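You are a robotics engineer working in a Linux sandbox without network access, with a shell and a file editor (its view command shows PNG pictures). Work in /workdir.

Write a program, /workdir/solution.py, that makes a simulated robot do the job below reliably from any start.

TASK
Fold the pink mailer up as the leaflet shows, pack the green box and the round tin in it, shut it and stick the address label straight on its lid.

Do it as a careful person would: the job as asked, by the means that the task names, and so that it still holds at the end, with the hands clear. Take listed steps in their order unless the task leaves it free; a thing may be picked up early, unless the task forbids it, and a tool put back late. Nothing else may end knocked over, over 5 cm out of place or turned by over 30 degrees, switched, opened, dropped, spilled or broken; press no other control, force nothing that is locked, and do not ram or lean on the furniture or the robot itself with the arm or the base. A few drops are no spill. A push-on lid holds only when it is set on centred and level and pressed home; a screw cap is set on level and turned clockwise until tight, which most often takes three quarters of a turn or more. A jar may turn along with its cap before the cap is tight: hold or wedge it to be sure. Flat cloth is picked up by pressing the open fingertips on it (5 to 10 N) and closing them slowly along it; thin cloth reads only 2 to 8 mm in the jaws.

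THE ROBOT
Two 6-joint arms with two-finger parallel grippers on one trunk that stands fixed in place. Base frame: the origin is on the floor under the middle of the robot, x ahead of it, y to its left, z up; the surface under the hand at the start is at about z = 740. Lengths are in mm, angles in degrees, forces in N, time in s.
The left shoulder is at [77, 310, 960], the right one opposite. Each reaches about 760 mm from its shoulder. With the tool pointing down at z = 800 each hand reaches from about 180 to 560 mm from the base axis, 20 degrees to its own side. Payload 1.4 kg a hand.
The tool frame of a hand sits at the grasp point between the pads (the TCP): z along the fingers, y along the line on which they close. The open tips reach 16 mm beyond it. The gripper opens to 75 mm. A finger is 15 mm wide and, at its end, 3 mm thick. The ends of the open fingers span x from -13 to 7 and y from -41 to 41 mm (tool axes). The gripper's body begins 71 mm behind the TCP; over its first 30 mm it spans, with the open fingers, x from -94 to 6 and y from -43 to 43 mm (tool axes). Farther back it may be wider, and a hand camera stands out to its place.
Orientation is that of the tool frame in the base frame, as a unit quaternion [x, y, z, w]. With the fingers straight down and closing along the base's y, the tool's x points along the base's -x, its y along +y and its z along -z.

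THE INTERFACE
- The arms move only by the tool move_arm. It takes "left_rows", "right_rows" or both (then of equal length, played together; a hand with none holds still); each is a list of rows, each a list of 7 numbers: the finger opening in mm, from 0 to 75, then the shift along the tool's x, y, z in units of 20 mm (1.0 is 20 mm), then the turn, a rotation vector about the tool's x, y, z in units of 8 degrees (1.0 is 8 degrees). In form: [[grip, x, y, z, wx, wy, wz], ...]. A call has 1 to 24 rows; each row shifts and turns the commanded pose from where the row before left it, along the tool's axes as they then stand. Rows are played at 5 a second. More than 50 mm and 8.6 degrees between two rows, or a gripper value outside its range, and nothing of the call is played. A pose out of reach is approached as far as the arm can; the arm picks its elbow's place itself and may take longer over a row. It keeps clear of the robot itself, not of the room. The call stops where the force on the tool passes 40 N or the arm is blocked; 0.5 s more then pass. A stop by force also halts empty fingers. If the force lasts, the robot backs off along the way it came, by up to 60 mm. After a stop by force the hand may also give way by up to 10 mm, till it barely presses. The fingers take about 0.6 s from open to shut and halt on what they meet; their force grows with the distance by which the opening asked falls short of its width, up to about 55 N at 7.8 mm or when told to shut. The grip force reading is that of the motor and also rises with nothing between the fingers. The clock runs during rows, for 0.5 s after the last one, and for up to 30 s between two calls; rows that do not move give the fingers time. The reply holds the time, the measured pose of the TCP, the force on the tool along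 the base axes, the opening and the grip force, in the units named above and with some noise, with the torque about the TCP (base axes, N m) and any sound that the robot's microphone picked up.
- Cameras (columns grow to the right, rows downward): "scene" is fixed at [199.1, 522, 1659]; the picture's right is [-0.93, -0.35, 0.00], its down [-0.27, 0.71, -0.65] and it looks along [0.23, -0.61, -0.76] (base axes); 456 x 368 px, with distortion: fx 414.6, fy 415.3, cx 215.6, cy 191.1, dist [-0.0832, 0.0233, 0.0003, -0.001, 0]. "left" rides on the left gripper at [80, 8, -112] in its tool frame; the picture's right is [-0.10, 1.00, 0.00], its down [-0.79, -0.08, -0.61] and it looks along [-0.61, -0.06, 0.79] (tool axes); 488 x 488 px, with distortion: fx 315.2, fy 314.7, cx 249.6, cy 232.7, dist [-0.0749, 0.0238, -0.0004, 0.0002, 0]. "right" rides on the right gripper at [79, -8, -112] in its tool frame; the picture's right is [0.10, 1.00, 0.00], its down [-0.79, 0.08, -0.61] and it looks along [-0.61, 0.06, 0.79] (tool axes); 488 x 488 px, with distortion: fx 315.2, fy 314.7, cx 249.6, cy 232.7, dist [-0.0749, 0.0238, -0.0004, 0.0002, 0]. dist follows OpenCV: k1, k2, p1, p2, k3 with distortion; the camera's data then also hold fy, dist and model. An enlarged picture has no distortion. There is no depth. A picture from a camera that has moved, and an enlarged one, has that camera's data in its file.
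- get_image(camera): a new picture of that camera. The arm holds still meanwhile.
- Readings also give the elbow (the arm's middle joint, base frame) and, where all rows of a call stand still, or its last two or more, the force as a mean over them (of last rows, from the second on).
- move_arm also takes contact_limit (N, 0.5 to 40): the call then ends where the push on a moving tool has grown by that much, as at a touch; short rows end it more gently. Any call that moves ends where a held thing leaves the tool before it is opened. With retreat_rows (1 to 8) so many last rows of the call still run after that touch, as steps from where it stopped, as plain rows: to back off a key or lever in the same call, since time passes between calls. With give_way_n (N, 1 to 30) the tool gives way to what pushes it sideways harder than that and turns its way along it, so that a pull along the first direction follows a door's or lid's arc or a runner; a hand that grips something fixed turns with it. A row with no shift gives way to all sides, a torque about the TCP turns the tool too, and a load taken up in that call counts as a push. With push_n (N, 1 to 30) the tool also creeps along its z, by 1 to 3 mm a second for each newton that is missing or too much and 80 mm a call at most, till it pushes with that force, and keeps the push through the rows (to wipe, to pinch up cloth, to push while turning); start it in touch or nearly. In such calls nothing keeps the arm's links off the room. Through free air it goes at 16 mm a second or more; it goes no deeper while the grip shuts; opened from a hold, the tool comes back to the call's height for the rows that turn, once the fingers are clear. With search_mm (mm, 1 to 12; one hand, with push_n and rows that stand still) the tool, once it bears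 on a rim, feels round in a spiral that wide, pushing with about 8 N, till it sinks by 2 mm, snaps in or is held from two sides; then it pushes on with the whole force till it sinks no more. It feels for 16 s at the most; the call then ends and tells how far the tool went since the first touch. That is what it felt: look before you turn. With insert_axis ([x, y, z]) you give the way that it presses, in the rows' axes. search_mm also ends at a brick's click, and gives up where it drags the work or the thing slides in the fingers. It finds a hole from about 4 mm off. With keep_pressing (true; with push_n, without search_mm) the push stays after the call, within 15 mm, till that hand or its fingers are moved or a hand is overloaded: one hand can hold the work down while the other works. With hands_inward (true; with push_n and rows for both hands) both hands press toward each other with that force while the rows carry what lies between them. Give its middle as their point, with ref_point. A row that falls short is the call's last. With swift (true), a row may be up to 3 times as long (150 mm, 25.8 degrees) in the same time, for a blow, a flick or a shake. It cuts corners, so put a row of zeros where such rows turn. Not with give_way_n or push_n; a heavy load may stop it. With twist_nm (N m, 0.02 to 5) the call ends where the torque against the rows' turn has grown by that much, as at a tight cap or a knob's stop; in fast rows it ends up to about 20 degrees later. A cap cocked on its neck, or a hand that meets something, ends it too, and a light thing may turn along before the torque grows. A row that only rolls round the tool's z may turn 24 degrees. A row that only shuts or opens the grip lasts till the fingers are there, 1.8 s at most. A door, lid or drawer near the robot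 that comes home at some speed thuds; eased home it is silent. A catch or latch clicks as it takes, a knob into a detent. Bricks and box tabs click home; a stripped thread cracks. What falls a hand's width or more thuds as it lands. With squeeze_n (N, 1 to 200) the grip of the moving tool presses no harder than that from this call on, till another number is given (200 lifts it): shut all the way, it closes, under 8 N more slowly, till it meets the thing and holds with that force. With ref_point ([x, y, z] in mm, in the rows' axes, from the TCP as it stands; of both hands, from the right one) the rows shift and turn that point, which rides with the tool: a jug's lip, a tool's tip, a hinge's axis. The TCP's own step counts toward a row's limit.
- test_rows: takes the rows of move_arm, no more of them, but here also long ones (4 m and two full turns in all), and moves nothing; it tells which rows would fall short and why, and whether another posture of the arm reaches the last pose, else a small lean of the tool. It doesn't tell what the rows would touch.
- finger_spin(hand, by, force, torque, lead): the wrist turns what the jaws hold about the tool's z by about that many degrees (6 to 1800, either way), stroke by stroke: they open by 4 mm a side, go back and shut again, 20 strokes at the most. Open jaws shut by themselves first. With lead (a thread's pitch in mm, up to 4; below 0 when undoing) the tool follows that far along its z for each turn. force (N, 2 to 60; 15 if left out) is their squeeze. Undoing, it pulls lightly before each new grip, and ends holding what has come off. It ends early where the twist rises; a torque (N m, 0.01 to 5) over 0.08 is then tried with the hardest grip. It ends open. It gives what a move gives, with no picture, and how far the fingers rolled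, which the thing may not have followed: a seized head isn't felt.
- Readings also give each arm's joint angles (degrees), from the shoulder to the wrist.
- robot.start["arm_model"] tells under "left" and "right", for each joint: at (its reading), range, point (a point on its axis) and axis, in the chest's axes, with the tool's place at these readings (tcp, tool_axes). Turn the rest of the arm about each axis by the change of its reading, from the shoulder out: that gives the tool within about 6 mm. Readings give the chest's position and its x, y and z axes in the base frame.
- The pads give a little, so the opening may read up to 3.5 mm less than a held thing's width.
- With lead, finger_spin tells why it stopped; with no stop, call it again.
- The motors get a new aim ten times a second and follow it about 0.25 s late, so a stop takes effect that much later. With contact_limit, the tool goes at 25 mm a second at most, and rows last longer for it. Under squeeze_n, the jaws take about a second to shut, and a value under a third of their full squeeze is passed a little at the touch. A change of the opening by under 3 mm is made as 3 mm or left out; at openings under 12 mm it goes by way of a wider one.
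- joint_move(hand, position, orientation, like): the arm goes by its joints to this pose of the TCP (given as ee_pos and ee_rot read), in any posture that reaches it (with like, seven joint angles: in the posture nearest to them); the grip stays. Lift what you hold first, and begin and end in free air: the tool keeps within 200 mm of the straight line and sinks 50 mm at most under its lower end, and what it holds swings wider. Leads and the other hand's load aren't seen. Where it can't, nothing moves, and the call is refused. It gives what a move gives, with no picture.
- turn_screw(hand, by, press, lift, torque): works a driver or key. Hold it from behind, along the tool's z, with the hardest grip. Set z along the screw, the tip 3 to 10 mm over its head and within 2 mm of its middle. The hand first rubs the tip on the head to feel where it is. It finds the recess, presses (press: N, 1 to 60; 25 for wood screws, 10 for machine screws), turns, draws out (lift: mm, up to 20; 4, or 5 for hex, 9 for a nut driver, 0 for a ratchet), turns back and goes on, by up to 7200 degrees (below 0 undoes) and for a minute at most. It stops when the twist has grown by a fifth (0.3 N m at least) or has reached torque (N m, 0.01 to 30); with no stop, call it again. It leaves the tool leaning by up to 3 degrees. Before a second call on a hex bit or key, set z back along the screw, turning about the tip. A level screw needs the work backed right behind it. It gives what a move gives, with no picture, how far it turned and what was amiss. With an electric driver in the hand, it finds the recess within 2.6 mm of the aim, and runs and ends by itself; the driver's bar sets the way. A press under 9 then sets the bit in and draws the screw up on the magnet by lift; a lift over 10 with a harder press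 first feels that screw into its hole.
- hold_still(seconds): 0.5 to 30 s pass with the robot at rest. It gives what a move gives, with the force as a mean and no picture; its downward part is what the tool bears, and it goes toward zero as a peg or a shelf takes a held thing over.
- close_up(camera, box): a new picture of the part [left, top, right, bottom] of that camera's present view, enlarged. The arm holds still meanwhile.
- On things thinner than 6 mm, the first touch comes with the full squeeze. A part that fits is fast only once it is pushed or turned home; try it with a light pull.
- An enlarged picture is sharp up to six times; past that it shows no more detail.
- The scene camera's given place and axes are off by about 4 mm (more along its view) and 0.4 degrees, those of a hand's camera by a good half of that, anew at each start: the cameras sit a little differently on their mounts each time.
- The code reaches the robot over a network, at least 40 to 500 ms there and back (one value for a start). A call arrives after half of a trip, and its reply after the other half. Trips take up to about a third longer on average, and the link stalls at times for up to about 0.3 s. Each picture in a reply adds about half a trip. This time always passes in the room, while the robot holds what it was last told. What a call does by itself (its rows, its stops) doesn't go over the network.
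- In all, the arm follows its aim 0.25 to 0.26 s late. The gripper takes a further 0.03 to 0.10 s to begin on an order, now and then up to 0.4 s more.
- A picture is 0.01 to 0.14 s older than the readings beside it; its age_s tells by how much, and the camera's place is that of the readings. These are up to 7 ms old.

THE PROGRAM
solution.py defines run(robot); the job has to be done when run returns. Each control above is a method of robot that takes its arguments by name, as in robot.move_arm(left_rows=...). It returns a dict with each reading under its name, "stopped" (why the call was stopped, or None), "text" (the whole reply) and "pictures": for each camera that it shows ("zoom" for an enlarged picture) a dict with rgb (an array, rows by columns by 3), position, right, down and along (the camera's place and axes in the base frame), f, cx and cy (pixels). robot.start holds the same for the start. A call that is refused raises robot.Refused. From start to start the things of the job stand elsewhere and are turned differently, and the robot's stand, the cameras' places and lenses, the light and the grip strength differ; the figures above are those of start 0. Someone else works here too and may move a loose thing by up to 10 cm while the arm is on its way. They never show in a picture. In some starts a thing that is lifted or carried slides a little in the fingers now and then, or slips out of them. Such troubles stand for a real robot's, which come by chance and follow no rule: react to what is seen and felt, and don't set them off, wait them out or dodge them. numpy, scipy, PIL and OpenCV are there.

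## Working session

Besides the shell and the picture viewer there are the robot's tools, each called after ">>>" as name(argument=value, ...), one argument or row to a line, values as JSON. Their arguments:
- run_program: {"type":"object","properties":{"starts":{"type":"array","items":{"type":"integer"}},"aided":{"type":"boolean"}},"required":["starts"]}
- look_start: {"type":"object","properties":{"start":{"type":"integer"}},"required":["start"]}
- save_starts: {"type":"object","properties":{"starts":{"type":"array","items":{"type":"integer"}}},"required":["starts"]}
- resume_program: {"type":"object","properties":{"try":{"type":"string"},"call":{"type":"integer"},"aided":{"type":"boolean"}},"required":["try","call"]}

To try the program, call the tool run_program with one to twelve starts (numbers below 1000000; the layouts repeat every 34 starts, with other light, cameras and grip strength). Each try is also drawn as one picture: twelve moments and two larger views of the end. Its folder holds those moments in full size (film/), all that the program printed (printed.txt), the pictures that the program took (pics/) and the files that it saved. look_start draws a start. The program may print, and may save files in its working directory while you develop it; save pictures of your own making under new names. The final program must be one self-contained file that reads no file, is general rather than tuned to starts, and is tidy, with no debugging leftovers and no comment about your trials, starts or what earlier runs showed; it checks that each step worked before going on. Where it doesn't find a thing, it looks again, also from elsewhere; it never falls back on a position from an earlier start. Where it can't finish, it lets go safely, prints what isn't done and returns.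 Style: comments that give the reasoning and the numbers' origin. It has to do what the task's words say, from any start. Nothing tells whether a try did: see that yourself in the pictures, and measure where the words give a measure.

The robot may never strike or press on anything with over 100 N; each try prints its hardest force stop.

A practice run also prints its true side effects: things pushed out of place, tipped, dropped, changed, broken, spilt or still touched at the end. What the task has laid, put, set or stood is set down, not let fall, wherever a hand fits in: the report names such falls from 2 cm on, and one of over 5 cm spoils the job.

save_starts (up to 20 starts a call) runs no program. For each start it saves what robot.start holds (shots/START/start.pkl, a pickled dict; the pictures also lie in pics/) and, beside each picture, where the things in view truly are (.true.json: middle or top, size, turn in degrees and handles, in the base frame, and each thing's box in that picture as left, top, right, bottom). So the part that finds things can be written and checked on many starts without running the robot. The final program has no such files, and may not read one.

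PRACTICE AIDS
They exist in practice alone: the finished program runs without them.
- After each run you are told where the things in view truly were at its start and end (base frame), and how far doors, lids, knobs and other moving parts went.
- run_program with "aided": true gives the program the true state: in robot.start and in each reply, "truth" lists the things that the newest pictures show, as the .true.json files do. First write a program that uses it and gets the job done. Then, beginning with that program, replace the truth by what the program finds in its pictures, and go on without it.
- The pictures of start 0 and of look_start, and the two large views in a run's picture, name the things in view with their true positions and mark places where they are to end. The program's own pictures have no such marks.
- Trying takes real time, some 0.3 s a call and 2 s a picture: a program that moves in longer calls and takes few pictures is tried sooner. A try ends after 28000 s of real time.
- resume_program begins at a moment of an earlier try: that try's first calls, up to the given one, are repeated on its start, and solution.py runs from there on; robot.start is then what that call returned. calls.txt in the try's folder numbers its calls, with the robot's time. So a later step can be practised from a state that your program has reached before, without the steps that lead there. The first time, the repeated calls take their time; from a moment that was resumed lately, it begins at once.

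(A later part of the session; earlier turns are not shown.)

```bash
cd /workdir; ls src; wc -l src/*; cat src/k_job.py
```

```text
a_core.py
b_shape.py
c_model.py
d_see.py
e_hands.py
f_calibrate.py
g_bench.py
h_ways.py
i_worker.py
j_planner.py
k_job.py
z_dev.py
   215 src/a_core.py
    79 src/b_shape.py
   144 src/c_model.py
   212 src/d_see.py
   160 src/e_hands.py
    27 src/f_calibrate.py
   119 src/g_bench.py
   177 src/h_ways.py
   167 src/i_worker.py
   108 src/j_planner.py
   721 src/k_job.py
   203 src/z_dev.py
  2332 total


# ---------------------------------------------------------------------------- the job

def overbent(back):
    return on_lid(back, 0, press=4, bend=np.interp(back, [70, 140], [180, 340]))


def at_ease(angle):
    """The lid held at this angle with its own crease giving 20 degrees: then nothing pushes the base along."""
    return on_lid(angle - 20, 0, angle)


def back_needs(side, back):
    down, leaning = pinch(20, 3)
    holds = [on_base("back", 18)] + ([down.off(0, 0, 45), down, leaning[-1]] if back < 10 else [])
    work = [under_lid(max(back, 12), 0, 142, 14), under_lid(max(back, 12)), under_lid(max(back, 45)), on_lid(79, 0, 85)]
    return [(OTHER[side], at) for at in holds] + [(side, at) for at in work]


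def overbend_needs(side, angle):
    return [(OTHER[side], on_base("lid", 14))] + [(side, at) for at in (at_ease(angle), overbent(100), overbent(140))]


def pressing_front(force):
    at = before_front(136, 0)
    return touch(at.tip - at.grip / 2 * at.R[:, 1], at.R, at.grip, -1, force * along(-65))


def front_needs(side):
    holds = [on_lid(62, 0).off(0, 0, 36), on_lid(62, 0), on_base("front", 22)]
    work = [before_front(30, 0).off(-28, 0, 0, out=out) for out in (50, 0)] + [before_front(90, 5), pressing_front(14)]
    return [(OTHER[side], at) for at in holds] + [(side, at) for at in work]


def ear_needs(side, mailer):
    work = [at for ear in ("back ear", "front ear") for at in way_behind(ear, mailer, 0)[1:] + [behind_flap(ear, mailer, 140, 2)]]
    return [(OTHER[side], on_front(0, 5))] + [(side, at) for at in work]


ROLLED = {"outer": 90, "top": 82, "inner": 97, "back ear": 89, "front ear": 89, "front": 88, "back": 89}
UNDER_FLAP = under_side(11, 121, 24, 48, 56, pitch=15)


def beside_lid(back, lid):
    """The way in from the side to the leaning lid."""
    astride = on_lid(back, 60, lid).but(R=held(90, 45, -2)).off(8, 0, 0)
    return [astride.off(0, 80, 25), astride]


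def side_needs(side, mailer):
    work = [UNDER_FLAP.off(0, 38, 4), UNDER_FLAP, on_side(28, 70, 0, 4), on_side(90, 0, 0, -3, 21), ROLL_UP[1], ROLL_UP[-1], ROLL_IN[3], on_roll(21, 0, 12)]
    holds = [on_front(0, 5)] + (beside_lid(68, 68) + [on_lid(92, 0, press=7)] if mailer.folds["back"] < 82 else [])
    return [(OTHER[side], at) for at in holds] + [(side, at) for at in work]


def in_box(name, z, grip, pitch):
    """The green box goes in across the middle and is pushed back; the tin goes in before it."""
    return At((2, 0, z), held(90, pitch, 6), grip) if name == "green box" else At((-18, 0, z), held(180, pitch), grip)


def pack_needs():
    return [("left", in_box(name, z, 60, pitch)) for name, pitch in zip(LOOSE, (0, 20)) for z in (5, 100)]


def on_top(u, v, z=0.0, press=0.0, grip=26):
    return At((u, v, LID_TOP + z), held(90, 6), grip, (0, 0, -press))


def over_lid(depth, z, grip, lean=60):
    """The hand that holds the label; where the label first touches, it slides some 6 mm on."""
    return at_label(depth - 5, LID_TOP + z, grip, lean)


LID_TOP = 58.5
TUCK_PITCH = {"left": 30, "right": 15}  # the left hand only holds the tuck, and reaches farther when tipped


def shut_needs():
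    wings = way_behind("wing", None, 0)[1:] + [behind_flap("wing", None, 152, 3)]
    right = [on_tuck(74, 0, 6, 1), SHUTTING[0][-1], SHUTTING[2][-1], SHUTTING[-1][-1], over_lid(12, 3, 0), over_lid(-24, 16, 12)]
    both = [(side, at) for side in SIDES for at in wings + [on_tuck(0, 0, 6, pitch=TUCK_PITCH[side])]]
    return both + [("right", at) for at in right] + [("left", on_top(18, 0, press=8))]


class Job(Planner):
    TRIES = 4

    def __init__(self, robot):
        super().__init__(robot)
        self.holds = dict.fromkeys(SIDES)
        self.worked, self.locked = set(), set()  # creases bent since the last look, and those that can move no more
        self.packed, self.rubbed, self.view = set(), False, None

    def at(self, side, at):
        return at.into(side, self.mailer.origin, self.mailer.yaw)

    def move(self, side, way, speed=120, **options):
        """Plays a way that is given for the left hand in the mailer's axes."""
        self.go(side, [self.at(side, at) for at in way], speed, **options)

    def reach(self, side, way, speed=120, **options):
        """Like move, but from wherever the hand is."""
        self.travel(side, self.at(side, way[0]))
        self.move(side, way[1:], speed, **options)

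    def fold(self, side, name):
        return self.mailer.folds[name if name in PANELS else f"{side} {name}"]

    def expect(self, side, folds, locked=False):
        folds = {name if name in PANELS else f"{side} {name}": angle for name, angle in folds.items()}
        self.mailer = self.mailer.folded(folds)
        (self.locked if locked else self.worked).update(folds)

    def measure(self, views):
        """A crease that no hand has worked on needs stronger evidence for a change than one just bent."""
        fixed = self.locked | {"base"} | ({"front"} & set(self.holds.values()))
        gains = {name: 6 if name in self.worked else 20 for name in PANELS if name not in fixed}
        hanging = "lid" in self.holds.values() and self.mailer.folds["back"] < 82
        return recognise(views, self.mailer, 6 if hanging else 0.5, gains)

    def look(self, side, az=125):
        """Finds the mailer and its folds anew; if the picture does not bear them out, also from elsewhere."""
        views = []
        for az, pitch, distance in ((az, 15, 400), (az + (45 if az < 140 else -45), 8, 440), (110, 25, 480)):
            self.face(side, self.mailer.at(20, 0, 30), az, pitch, distance=distance)
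            views.append(self.hands.view(side))
            state = self.measure(views)
            if state.support > 0.65:
                break
        if state.support < 0.4:
            raise Failed("the mailer cannot be made out")
        self.mailer, self.worked, self.view = state.placed(*state.place), set(), views[-1]
        return self.view

    # ------------------------------------------------------------------------ holding

    def grasp(self, side, squeeze=200):
        """Shuts the jaws, which takes its time under a limited squeeze. Gives the width of what they hold."""
        for _ in range(4):
            self.go(side, [self.hands.goal[side].but(grip=0)] * 4, squeeze_n=squeeze)
            if self.hands.reply[side + "_grip_force"] > min(squeeze / 2, 20) or self.hands.width(side) < 0.5:
                break
        return self.hands.width(side)

    def let_go(self, side):
        if self.holds[side]:
            here = self.hands.goal[side]
            wide = here.grip if here.grip > 20 else 36
            leaving = [here.off(0, 0, 10, out=20, grip=wide), here.off(0, 0, 15, out=80, grip=wide)]
            if self.holds[side] == "tuck":
                leaving = [here.off(*self.mailer.R @ [0, 62 * SIGN[side], 18], grip=wide)]
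            self.go(side, [here.off(), here.off(grip=wide)] + leaving, squeeze_n=200)
            self.holds[side] = None

    def hold_base(self, side, at):
        self.let_go(side)
        self.reach(side, [at.off(0, 0, 25, out=50), at.off(0, 0, 14)])
        self.holds[side] = "base"
        self.move(side, [at.off(0, 0, -1), at], 40)

    def hold_front(self, side):
        if self.holds[side] != "front":
            self.let_go(side)
            angle = min(self.fold(side, "front"), 90) - 2
            self.reach(side, [on_front(30, 0, angle).off(out=75), on_front(30, 0, angle)])
            self.holds[side] = "front"
            self.move(side, [on_front(20, 0, angle), on_front(0, 0, angle), on_front(0, 5), on_front(0, 5)], squeeze_n=200)
            self.expect(side, {"front": 88})
            if not 0.8 < self.hands.width(side) < 5:
                raise Failed("the front wall is not in the jaws")

    def hold_lid(self, side):
        """Takes the lid from the side, and draws it nearly upright."""
        self.let_go(side)
        back = min(self.fold(side, "back"), 84)
        self.reach(side, beside_lid(back, back + self.fold(side, "lid")))
        self.holds[side] = "lid"
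        self.move(side, [on_lid(min(back + 6, 90), 30).but(R=held(90, 45, -6))] + [on_lid(min(back + 14, 90), 0)] * 2, squeeze_n=200)
        if not 0.8 < self.hands.width(side) < 5:
            raise Failed("the lid is not in the jaws")

    def hold_tuck(self, side):
        if self.holds[side] != "tuck":
            self.let_go(side)
            holding = on_tuck(0, 0, 6, pitch=TUCK_PITCH[side])
            astride = At((self.mailer.spot("tuck", 251, 26) - self.mailer.origin) @ self.mailer.R, holding.R, 40)
            self.reach(side, [astride.off(0, 62, 14), astride])
            self.holds[side] = "tuck"
            self.move(side, [astride.but(grip=0)] * 3 + [holding], squeeze_n=200)
            self.expect(side, {"lid": 90 - self.fold(side, "back"), "tuck": 0})
            if not 0.8 < self.hands.width(side) < 5:
                raise Failed("the tuck flap is not in the jaws")

    def stand_by(self, side):
        """Takes a hand out of the other one's way."""
        self.let_go(side)
        if SIGN[side] * (self.hands.goal[side].tip - self.mailer.origin) @ self.mailer.R[:, 1] < 190:
            self.face(side, self.mailer.at(0, SIGN[side] * 160, 0), 120, 15)

    # ------------------------------------------------------------------------ making room

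    def find(self, name):
        """Looks at a thing from near by, and all round the bench if it is not where it was seen last."""
        side, last = "right" if name == "label" else "left", self.bench.blocks.get(name)
        targets = [vec(x, SIGN[side] * y, TABLE) for x, y in ((470, 260), (600, 200), (330, 300), (560, 380), (450, 100), (380, 450))]
        targets = ([last.centre] if last else []) + targets
        for _ in range(10):
            if not targets:
                break
            target = targets.pop(0)
            self.face(side, target, 170, 12, distance=330)
            view = self.hands.view(side)
            block = spot(view, colour_masks(view, self.table[side]), name)
            if block and block.misfit < 1.5:
                self.bench.note(name, block)
                if norm(block.centre - target) < 40:
                    return block
                targets.insert(0, block.centre)
        raise Failed(f"the {name} is nowhere to be seen")

    def slide(self, name, room):
        if any(self.holds.values()):
            self.recover()
        self.stand_by("right")
        block = self.find(name)
        at, shift = self.best_slide(name, room)
        self.travel("left", at.off(0, 0, 40))
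        self.go("left", [at.off(0, 0, 10)])
        self.go("left", [at.off(), at], 40)
        # The soft arm trails by about a centimetre under the thing's friction.
        shift = shift + 8 * unit(shift)
        self.go("left", [at.but(tip=at.tip + shift)], 70)
        here = self.hands.pose("left")[0]
        self.go("left", [at.but(tip=here).off(0, 0, 8), at.but(tip=here).off(0, 0, 50)])
        block.centre[:2] = here[:2]
        return self.find(name)

    def choose(self, options, first=None, favourite=None):
        """Of several ways to do a piece of work, {hand: needs}, the best one and the place for it;
        `first` tells what each needs where the mailer is now. Loose things in the way are slid aside."""
        def best(skip):
            plans = [(side, *self.best_place(needs, skip)) for side, needs in options.items()]
            return min([(cost + self.cost_here(first[side] if first else [], skip) + 20 * (favourite == OTHER[side]), side, place)
                        for side, place, cost in plans])

        for _ in range(3):
            cost, side, place = best(())
            if cost < 40:
                break
            freed, other, there = best(LOOSE)
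            if freed > cost - 25:
                break
            room = self.room(there, options[other])
            self.slide(min((name for name in LOOSE if name in self.bench.blocks), key=lambda name: self.bench.blocks[name].gap(room)), room)
        return side, place

    def lay_out(self):
        """Gives the hand that is to lift the lid. If neither can where the blank lies, it is dragged.
        The fingertips slip on it a little, so that may take several goes."""
        for _ in range(4):
            options = {side: back_needs(side, self.fold(side, "back")) for side in SIDES}
            cost, side = min((self.cost_here(needs), side) for side, needs in options.items())
            if cost < 45:
                break
            hold = on_base("back", 10)
            side, place = self.choose(options, {side: [(OTHER[side], hold)] for side in SIDES})
            if norm(place - self.mailer.place) > 1:
                holder = OTHER[side]
                self.stand_by(side)
                self.hold_base(holder, hold)
                start, goal = self.at(holder, hold), hold.into(holder, *level(place))
                drag = 2 * unit(goal.tip - start.tip)
                self.go(holder, [start.but(push=start.push + drag)])
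                self.haul(holder, goal.but(push=goal.push + drag), 60, 5)
                self.mailer = self.mailer.placed(*(0.85 * place + 0.15 * self.mailer.place))
                self.let_go(holder)
                self.look(holder)
        return side

    def shift(self, side, hold, place):
        """Moves the mailer, which the hand holds in this way, just clear of the table. Tells whether it did."""
        if norm(place - self.mailer.place) < 1:
            return False
        self.move(side, [hold.off(0, 0, 2)])
        self.mailer = self.mailer.placed(*place)
        self.move(side, [hold.off(0, 0, 2)] * 3, 80)
        return True

    def carry(self, side, needs):
        """The hand takes the front wall, and carries the mailer to where the work can be done."""
        place = self.choose({side: needs})[1]
        self.stand_by(OTHER[side])
        self.hold_front(side)
        if self.shift(side, on_front(0), place):
            self.move(side, [on_front(0, 5)])

    # ------------------------------------------------------------------------ folding

    def pinch_up(self, side):
        """The bite holds only if the outer fingertip stands right on the table, so the hand's tilt is varied."""
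        for tilt in (1.2, 0, 2.5, -1, 4):
            down, leaning = pinch(20, tilt)
            self.reach(side, [down.off(0, 0, 45), down.off(0, 0, 28)], squeeze_n=200)
            self.move(side, [down.off(0, 0, 14)], 40)
            self.holds[side] = "edge"
            self.move(side, [down.off(0, 0, 2), down], 40)
< truncated lines 334-456 >
...se 75)], 80)
        self.holds[side] = None
        self.expect(side, {flap: 85})

    def fold_ears(self, side):
        self.carry(OTHER[side], ear_needs(side, self.mailer))
        self.look(side)
        for ear, most in (("back ear", 145), ("front ear", 140)):
            if self.fold(side, ear) < 70:
                self.sweep(side, ear, most, 2, 6)
                self.look(side)

    def bend_side(self, side):
        """Lifts the side flap and bends the two creases of the wall's top."""
        holder = OTHER[side]
        self.carry(holder, side_needs(side, self.mailer))
        self.look(side, 160)
        if self.fold(side, "outer") < 25:
            # With the mailer lifted, a finger fits under the flap.
            held_down = self.hands.goal[holder]
            self.reach(side, [UNDER_FLAP.off(0, 38, 74), UNDER_FLAP.off(0, 38, 4)])
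            self.go(holder, [held_down.off(0, 0, 33)])
            self.holds[side] = "edge"
            self.move(side, [UNDER_FLAP], 60)
            self.go(holder, [held_down.off(), held_down], 50)
            self.move(side, [under_side(outer, 121, 24, 46, 44, 1.5) for outer in (20, 32, 44)] + [under_side(45, WALL, -4, 45, 40, 1.5)], 80)
            outer = 45
        else:
            outer = min(self.fold(side, "outer"), 70)
            self.reach(side, [on_side(outer, 0, 44).off(out=85), on_side(outer, 0, 36)], 80)
            self.holds[side] = "edge"
        self.move(side, [on_side(outer, 0, 14, -1)])
        if not 0.8 < self.grasp(side, 30) < 5:
            raise Failed("the side flap is not in the jaws")
        self.move(side, [on_side(38, 30, 0, 3), on_side(28, 70, 0, 4), on_side(50, 40, 0, -1), on_side(70, 20, 0, -2, 21), on_side(90, 0, 0, -3, 21)], 70)
        self.move(side, [on_side(70, 15, 0), on_side(50, 28, 0), on_side(50, 28, 30), on_side(50, 28, 30).off(out=75)], squeeze_n=200)
        self.holds[side] = None
        self.expect(side, {"outer": 46, "top": 30})
        self.look(side, 160)

    def roll_side(self, side):
        holder = OTHER[side]
        self.carry(holder, side_needs(side, self.mailer))
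        # The back ear goes into the wall only with the back wall upright; the first wall then keeps it so.
        if self.fold(side, "back") < 82:
            self.let_go(holder)
            self.look(holder)
            self.hold_lid(holder)
            self.move(holder, [on_lid(92, 0, press=7)], 50)
            self.expect(side, {"back": 90, "lid": 0})
        self.look(side, 160)
        self.reach(side, ROLL_UP, 80)
        self.holds[side], self.hands.heard = "wall", ""
        self.move(side, ROLL_IN[:4], 50)
        self.move(side, ROLL_IN[4:] + [on_roll(16, 0)] * 2, squeeze_n=50)
        latched = self.seat_tabs(side)
        self.move(side, [on_roll(21, 26), on_roll(90, 26).off(-6, 0, 0)], squeeze_n=200)
        self.holds[side] = None
        if latched:
            self.expect(side, ROLLED, locked=True)
        else:
            self.expect(side, {"outer": 68, "top": 54, "inner": 70, "back ear": 90, "front ear": 90})
        self.let_go(holder)
        self.look(side, 160)

    def seat_tabs(self, side):
        """A light grip slides down both walls, which are 9.4 mm thick together, and takes the inner
        one's tabs home. Tells whether they clicked."""
        for grip in (8.0, 7.2, 8.8):
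            self.move(side, [on_roll(18, 22), on_roll(28, 22)], squeeze_n=200)
            self.move(side, [on_roll(28, opening) for opening in (17, 13, grip, grip)])
            for at in (on_roll(21, grip, 13), on_roll(21, grip, 22), on_roll(16, 14, 5)):
                if "click" not in self.hands.heard:
                    self.move(side, [at] * 2, 30)
            if "click" in self.hands.heard:
                return True
        return False

    # ------------------------------------------------------------------------ packing and shutting

    def bring(self, needs):
        """Carries the made-up mailer to where the work can be done, unless it stands there."""
        if norm(self.best_place(needs)[0] - self.mailer.place) > 1:
            self.carry("right", needs)
        self.stand_by("right")

    def inside(self, name):
        """Looks whether a thing lies in the mailer: a third of its top must show over the base.
        The tin's bright lid mirrors the pink walls, so it is told by brightness."""
        view = self.look("left", 100)
        pixels = view.project(grid(np.arange(-46, 47, 2), np.arange(-70, 59, 2), [20]) @ self.mailer.R.T + self.mailer.origin)
        green = pick(colour_masks(view, self.table["left"])["green box"], pixels) > 0
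        light = pick(view.rgb[..., 1], pixels)
        shown = green if name == "green box" else light > 1.4 * np.median(light[~green])
        return 4 * shown.sum() > np.prod(THINGS[name][0][:2]) / 3

    def gone(self, block):
        """A last look before the fingers go down: does bare table show where the thing was?"""
        view = self.hands.view("left")
        top = block.centre + (grid([-0.3, 0, 0.3], [-0.25, 0, 0.25], [0.5]) * block.size) @ rz(block.yaw).T
        return pick(colour_masks(view, self.table["left"])["bare"], view.project(top)).mean() > 0.3

    def pick_up(self, name):
        """Gives the pitch with which the hand holds the thing."""
        block = self.find(name)
        for _ in range(2):
            if self.best_grip(name)[2] > 45:
                block = self.slide(name, self.outline(self.mailer.place))
        grip, pitch, _ = self.best_grip(name)
        self.travel("left", grip.off(0, 0, 70))
        if self.gone(block):
            raise Failed(f"the {name} has been moved")
        self.go("left", [grip.off(0, 0, 26), grip], 80)
        self.holds["left"] = name
        if not 36 < self.grasp("left", 15) < 47:
            raise Failed(f"the {name} is not in the jaws")
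        self.go("left", [grip.off(0, 0, 70, grip=0)])
        self.load["left"] = balls((np.outer([-0.5, 0, 0.5], rz(block.yaw)[:, 0]) * (block.size[0] - block.size[1]) + 5 * UP) @ grip.R + TIP * UP, 24)
        del self.bench.blocks[name]
        return pitch

    def put_in(self, name, pitch):
        self.travel("left", self.at("left", in_box(name, 100, 0, pitch)))
        if self.hands.width("left") < 36:
            raise Failed(f"the {name} slipped out")
        self.move("left", [in_box(name, 30, 0, pitch), in_box(name, 7, 0, pitch)], 80)
        self.load["left"] = np.zeros((0, 4))
        self.move("left", [in_box(name, 7, 56, pitch)] * 3 + [in_box(name, 32, 56, pitch)], squeeze_n=200)
        if name == "green box":
            stick = At((-28, 0, 10), held(90), 0)
            self.move("left", [in_box(name, 32, 0, pitch), stick.off(0, 0, 22), stick])
            self.move("left", [At((3, 0, 10), held(90, 0, 8), 0, (1.5, 0, 0))], 60)
            self.move("left", [stick.off(18, 0, 2), stick.off(18, 0, 90)])
        else:
            self.move("left", [in_box(name, 100, 56, pitch)])
        self.holds["left"] = None

    def pack(self, name):
        self.bring(pack_needs())
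        if not self.inside(name):
            self.put_in(name, self.pick_up(name))
            if not self.inside(name):
                raise Failed(f"the {name} does not show in the mailer")
        self.packed.add(name)

    def fold_wing(self, side):
        holder = OTHER[side]
        if self.holds[holder] != "tuck":
            if max(self.fold(each, "wing") for each in SIDES) < 60:
                self.bring(shut_needs())
            self.stand_by(side)
            self.look(holder)
            self.hold_tuck(holder)
        self.look(side)
        self.sweep(side, "wing", 152, 3, 4)
        self.look(side)

    def bend_tuck(self):
        self.stand_by("left")
        self.hold_tuck("right")
        self.move("right", [on_tuck(tuck, 0, 6, min(tuck / 16, 1)) for tuck in (8, 16, 30, 45, 60, 74)], 60)
        self.hands.wait(4)
        self.move("right", [on_tuck(60, 0, 3, 0.5), on_tuck(45, 0), on_tuck(45, 30), on_tuck(45, 30).off(out=40)], 80)
        self.holds["right"] = None
        self.expect("right", {"tuck": 43})
        self.look("right", 110)

    def shut(self):
        self.stand_by("left")
        lid, tuck = self.fold("right", "lid") + self.fold("right", "back") - 90, self.fold("right", "tuck")
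        self.reach("right", [over_ridge(lid, tuck, 5, 60).off(0, 0, 30), over_ridge(lid, tuck, 2, 60).off(0, 0, 4)], 80)
        self.holds["right"] = "ridge"
        for way in SHUTTING:
            self.move("right", way, 40)
        self.hands.wait(3)
        self.move("right", [SHUTTING[-1][-1].off(0, 0, z) for z in (0, 25, 70)], 60)
        self.holds["right"] = None
        self.expect("right", {"lid": 90, "tuck": 90, "left wing": 90, "right wing": 90})
        self.look("right", 110)

    def lay_label(self):
        self.stand_by("left")
        label = self.find("label")

        def at_feeder(depth, z, grip, lean):
            return at_label(depth, z, grip, lean).into("right", label.centre, label.yaw)

        # The flatter the hand lies the less it bends the label, but the nearer its wrist comes to the stand.
        lean = min((60, 52, 45, 40), key=lambda lean: self.strain("right", at_feeder(-22, 2, 30, lean), ("label", "feeder")) - lean / 2)
        self.travel("right", at_feeder(-24, 25, 30, lean))
        self.go("right", [at_feeder(-22, 2, 30, lean), at_feeder(12, 2, 30, lean)], 60)
        self.go("right", [at_feeder(12, 3, grip, lean) for grip in (15, 0, 0)], squeeze_n=200)
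        self.go("right", [at_feeder(8, 25, 0, lean), at_feeder(-5, 70, 0, lean)], 50)
        self.reach("right", [over_lid(12, 85, 0), over_lid(25, 50, 0)], 50)
        self.peek("held")
        self.move("right", [over_lid(24, 38, 0)], 50)
        self.move("right", [over_lid(17, 22, 0), over_lid(13, 8, 0), over_lid(12, 3, 0)], 40)
        # The glue holds on to the lower finger, so the other hand keeps the label down while that one leaves.
        other = self.hands.spheres("right")

        def cost(at):
            at, arm = self.at("left", at), self.hands.arm["left"]
            return self.strain("left", at) + shortfall(sphere_gap(arm_at(arm.real(arm.solve(at.tip, at.R)), at.grip), other), 35) ** 2 / 4

        press = min((on_top(14, 0, press=8).but(R=held(*pose)) for pose in grid([90, 110], [6, 25, 35], [0, -10])), key=cost)
        self.reach("left", [press.off(0, 50, 80), press.off(0, 0, 25)])
        self.move("left", [press.off(), press], 40)
        self.move("right", [over_lid(15, 8, 12)] * 3, 40)
        self.move("right", [over_lid(4, 9, 12), over_lid(-8, 10, 12), over_lid(-24, 16, 12)], 30)
        self.move("left", [press.off(), press.off(0, 0, 30), press.off(0, 90, 90)])
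        self.move("right", [over_lid(-30, 45, 12, 55)])
        self.stand_by("right")
        self.look("left", 100)

    def label_on_lid(self):
        """Where the last look shows the label on the lid, as (u, v, skew); None if it does not."""
        spots = grid(np.arange(-50, 51, 2), np.arange(-74, 75, 2), [LID_TOP])
        pixels = self.view.project(spots @ self.mailer.R.T + self.mailer.origin)
        white = (pick(~self.view.pink & ~self.view.dark, pixels) > 0).astype(np.uint8).reshape(51, -1)
        white = cv2.morphologyEx(white, cv2.MORPH_OPEN, np.ones((5, 5))).ravel() > 0
        if 4 * white.sum() > 2400:  # half of the label
            middle, _, skew = cv2.minAreaRect(spots[white, :2].astype(np.float32))
            return vec(*middle, wrap(skew, 90))

    def rub_label(self):
        self.stand_by("right")
        u, v, skew = self.label_on_lid()
        self.travel("left", self.at("left", on_top(u + 18, v, 40)))
        for w in v + vec(0, 19, -19):
            self.move("left", [on_top(u + 18, w, 12), on_top(u + 22, w), on_top(u + 22, w, press=4), on_top(u - 22, w, press=4),
                               on_top(u - 22, w), on_top(u - 22, w, 12)], 60)
        self.move("left", [on_top(u - 10, v, 70)])
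        self.look("left", 100)
        self.rubbed = self.label_on_lid() is not None

    # ------------------------------------------------------------------------ all of it

    def look_round(self):
        sights = self.learn_arms()[0]
        views = [view for view, _ in sights]
        self.table = {side: table_colour([view for view in views if view.side == side]) for side in SIDES}
        for side in SIDES:
            for x, y, az, pitch in ((560, 250, 165, 22), (430, 330, 180, 5)):
                self.face(side, vec(x, SIGN[side] * y, TABLE), az, pitch, distance=400)
                views.append(self.hands.view(side))
        masks = [colour_masks(view, self.table[view.side]) for view in views]
        things = {}
        for name in THINGS:
            found = [block for block in (spot(view, mask, name) for view, mask in zip(views, masks)) if block]
            if found:
                things[name] = min(found, key=lambda block: block.misfit + block.range / 300)
        self.bench = survey(views, masks, self.mailer, things)

    def insist(self, what, done, attempt, *args):
        """Tries a step until the pictures show it done."""
        for _ in range(self.TRIES):
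            if done():
                return
            try:
                attempt(*args)
            except Failed as why:
                print(f"{what}: {why}")
                self.recover()
        if not done():
            raise Failed(what)

    def recover(self):
        for side in SIDES:
            with suppress(Failed):
                self.let_go(side)
            self.holds[side], self.load[side] = None, np.zeros((0, 4))
        self.worked = set(PANELS)
        self.stand_by("right")
        self.look("left")

    def steps(self):
        fold = self.fold
        yield "raising the back wall", lambda: fold("left", "back") > 55, self.raise_back
        yield "raising the front wall", lambda: fold("left", "front") > 78, self.raise_front
        for side in SIDES:
            yield f"folding the {side} ears in", lambda: min(fold(side, "back ear"), fold(side, "front ear")) >= 70, self.fold_ears, side
        for side in SIDES[::-1]:
            yield f"bending the {side} flap", lambda: fold(side, "outer") > 30 and fold(side, "top") + fold(side, "inner") > 12, self.bend_side, side
            yield f"rolling the {side} wall", lambda: f"{side} inner" in self.locked, self.roll_side, side
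        for name in LOOSE:
            yield f"packing the {name}", lambda: name in self.packed, self.pack, name
        for side in SIDES[::-1]:
            yield f"folding the {side} wing in", lambda: fold(side, "wing") > 82, self.fold_wing, side
        yield "bending the tuck flap", lambda: fold("right", "tuck") > 35, self.bend_tuck
        yield "shutting the lid", lambda: fold("right", "back") + fold("right", "lid") > 174, self.shut
        yield "laying the label on", lambda: self.label_on_lid() is not None, self.lay_label
        yield "rubbing the label down", lambda: self.rubbed, self.rub_label
```

```bash
cd /workdir; sed -n 328,460p src/k_job.py
```

```text
        self.hold_base(holder, on_base("back", 18))
        self.peek()
        self.move(side, [under_lid(back) for back in np.r_[np.arange(start, angle - 9, 4), angle - 8]], 60)
        self.peek()
        holding = on_lid(angle - 6, 0, angle, bend=150)
        self.move(side, [holding.off(-10, 0, 0, grip=20)] + [holding] * 3, 60)
        if not 0.8 < self.hands.width(side) < 5:
            raise Failed("the lid is not in the jaws")

    def raise_back(self):
        side = self.lay_out()
        holder = OTHER[side]
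        self.let_go(holder)
        self.look(holder, 110)
        # The lower the lid is taken, the farther it stays from the holder's wrist.
        angle = next((angle for angle in (70, 78) if self.cost_here([(side, on_lid(angle - 6, 0, angle)), (side, at_ease(angle))]) < 35), 85)
        self.lift_lid(side, angle)
        self.move(side, [at_ease(angle)], 60)
        self.expect(side, {"back": angle - 20, "lid": 20})
        self.stand_by(holder)
        # Where this hand has no room to bend the wall over, the other one takes the lid from it.
        taking = beside_lid(angle - 20, angle) + [at_ease(angle).but(grip=30)] + [at_ease(angle)] * 3
        handing = [(side, at_ease(angle))] + [(holder, at) for at in taking[:2]]
        bender, place = self.choose({side: overbend_needs(side, angle), holder: handing + overbend_needs(holder, angle)}, favourite=side)
        if not self.holds[side]:
            return
        if self.shift(side, at_ease(angle).off(0, 0, 3), place):
            self.look(holder)
        if bender != side:
            self.holds[bender] = "lid"
            self.reach(bender, taking, 80)
            if not 0.8 < self.hands.width(bender) < 5:
                raise Failed("the lid is not in the jaws")
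            self.stand_by(side)
            side, holder = bender, side
        self.peek()
        self.hold_base(holder, on_base("lid", 14))
        self.move(side, [overbent(back) for back in np.r_[np.arange(angle, 135, 10), 140]], 80)
        self.hands.wait(12)
        self.peek()
        resting = on_lid(76, 0, max(angle, 78))
        self.move(side, [on_lid(back, 0, press=2, bend=4 * (back - 70)) for back in (125, 110, 95)] + [resting], 80)
        self.move(side, [resting.but(grip=50)] * 2 + [resting.off(0, 80, 25, grip=50)])
        self.holds[side] = None
        self.let_go(holder)
        self.expect(side, {"back": 72, "lid": 0})
        self.look(side, 110)

    def raise_front(self):
        back, lid, front = (self.mailer.folds[name] for name in ("back", "lid", "front"))
        side, place = self.choose({side: front_needs(side) for side in SIDES},
                                  {side: [(OTHER[side], at) for at in beside_lid(back, back + lid)] for side in SIDES})
        holder, start = OTHER[side], max(front, 30)
        self.stand_by(side)
        self.hold_lid(holder)
        # Hanging by its lid, the mailer sags till the back crease is at 72 degrees or less. Held 3 degrees
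        # nose up and lifted, it lets a finger in under the front wall.
        hang = min(back - 4, 72) - 3
        level_hold = on_lid(hang + 2, 0, hang + lid)
        lifted = level_hold.off(0, 0, max(41 - 57.5 * sind(front), 3))
        self.move(holder, [on_lid(82, 0).off(0, 0, 15)], 80)
        self.mailer = self.mailer.placed(*place)
        self.move(holder, [lifted] * 2, 80)
        self.peek()
        under = before_front(start, 0, 1).off(np.interp(start, [30, 55], [4, 0]), 0, 3)
        clear = under.off(-np.interp(start, [30, 55], [32, 7]), 0, 2)
        self.reach(side, [clear.off(out=50), clear, under], 80)
        self.holds[side] = "edge"
        self.move(holder, [level_hold, level_hold.but(grip=50)], 60)
        self.peek()
        self.mailer = self.mailer.placed(*self.mailer.at(7, 0, 0)[:2], self.mailer.yaw)  # it slides a little down the finger
        self.hold_base(holder, on_base("front", 22))
        self.peek()

        def against(angle):
            return before_front(angle, np.interp(angle, [30, 50, 90, 135], [2.5, 4, 5, 6]))

        self.move(side, [against(angle) for angle in np.arange(start, 134, 5)] + [against(136)], 60)
        self.peek()
        # At 135 degrees the wall jams, with its ears on the side flaps. 14 N give some 7 degrees more;
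        # much more than that would bend the ears back.
        self.move(side, [pressing_front(14 if front < 70 else 20)] * 2)
        self.hands.wait(10)
        self.peek()
        leaving = [before_front(angle, 0) for angle in (95, 80, 70)]
        self.move(side, [against(angle) for angle in (136, 125, 110)] + leaving + [leaving[-1].off(0, 0, 50)], 60)
        self.holds[side] = None
        self.expect(side, {"front": 85})
        self.let_go(holder)
        self.look(side, 150)

    def sweep(self, side, flap, most, force, seconds):
        """Sweeps an ear or a wing inward with the shut fingers."""
        start = self.fold(side, flap)
        way = way_behind(flap, self.mailer, start)
        self.reach(side, way[:2])
        self.holds[side] = "edge"
        self.move(side, way[2:], 70)
        angles = [start + 2] + [angle for angle in np.linspace(15, most, 9) if angle > start + 6]
        self.move(side, [behind_flap(flap, self.mailer, angle, np.interp(angle - start, [0, 30, 135], [0.5, 0.8 * force, force])) for angle in angles], 60)
        self.hands.wait(seconds)
        leaving = [behind_flap(flap, self.mailer, angle) for angle in (120, 100, 80, 65)]
        self.move(side, leaving + [leaving[-1].off(0, 45, 25), leaving[-1].off(0, 60, 35 if flap == "wing" else 75)], 80)
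        self.holds[side] = None
        self.expect(side, {flap: 85})

    def fold_ears(self, side):
        self.carry(OTHER[side], ear_needs(side, self.mailer))
        self.look(side)
        for ear, most in (("back ear", 145), ("front ear", 140)):
            if self.fold(side, ear) < 70:
                self.sweep(side, ear, most, 2, 6)
                self.look(side)

    def bend_side(self, side):
        """Lifts the side flap and bends the two creases of the wall's top."""
        holder = OTHER[side]
        self.carry(holder, side_needs(side, self.mailer))
        self.look(side, 160)
        if self.fold(side, "outer") < 25:
            # With the mailer lifted, a finger fits under the flap.
            held_down = self.hands.goal[holder]
            self.reach(side, [UNDER_FLAP.off(0, 38, 74), UNDER_FLAP.off(0, 38, 4)])
            self.go(holder, [held_down.off(0, 0, 33)])
            self.holds[side] = "edge"
            self.move(side, [UNDER_FLAP], 60)
            self.go(holder, [held_down.off(), held_down], 50)
            self.move(side, [under_side(outer, 121, 24, 46, 44, 1.5) for outer in (20, 32, 44)] + [under_side(45, WALL, -4, 45, 40, 1.5)], 80)
            outer = 45
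        else:
            outer = min(self.fold(side, "outer"), 70)
            self.reach(side, [on_side(outer, 0, 44).off(out=85), on_side(outer, 0, 36)], 80)
            self.holds[side] = "edge"
```

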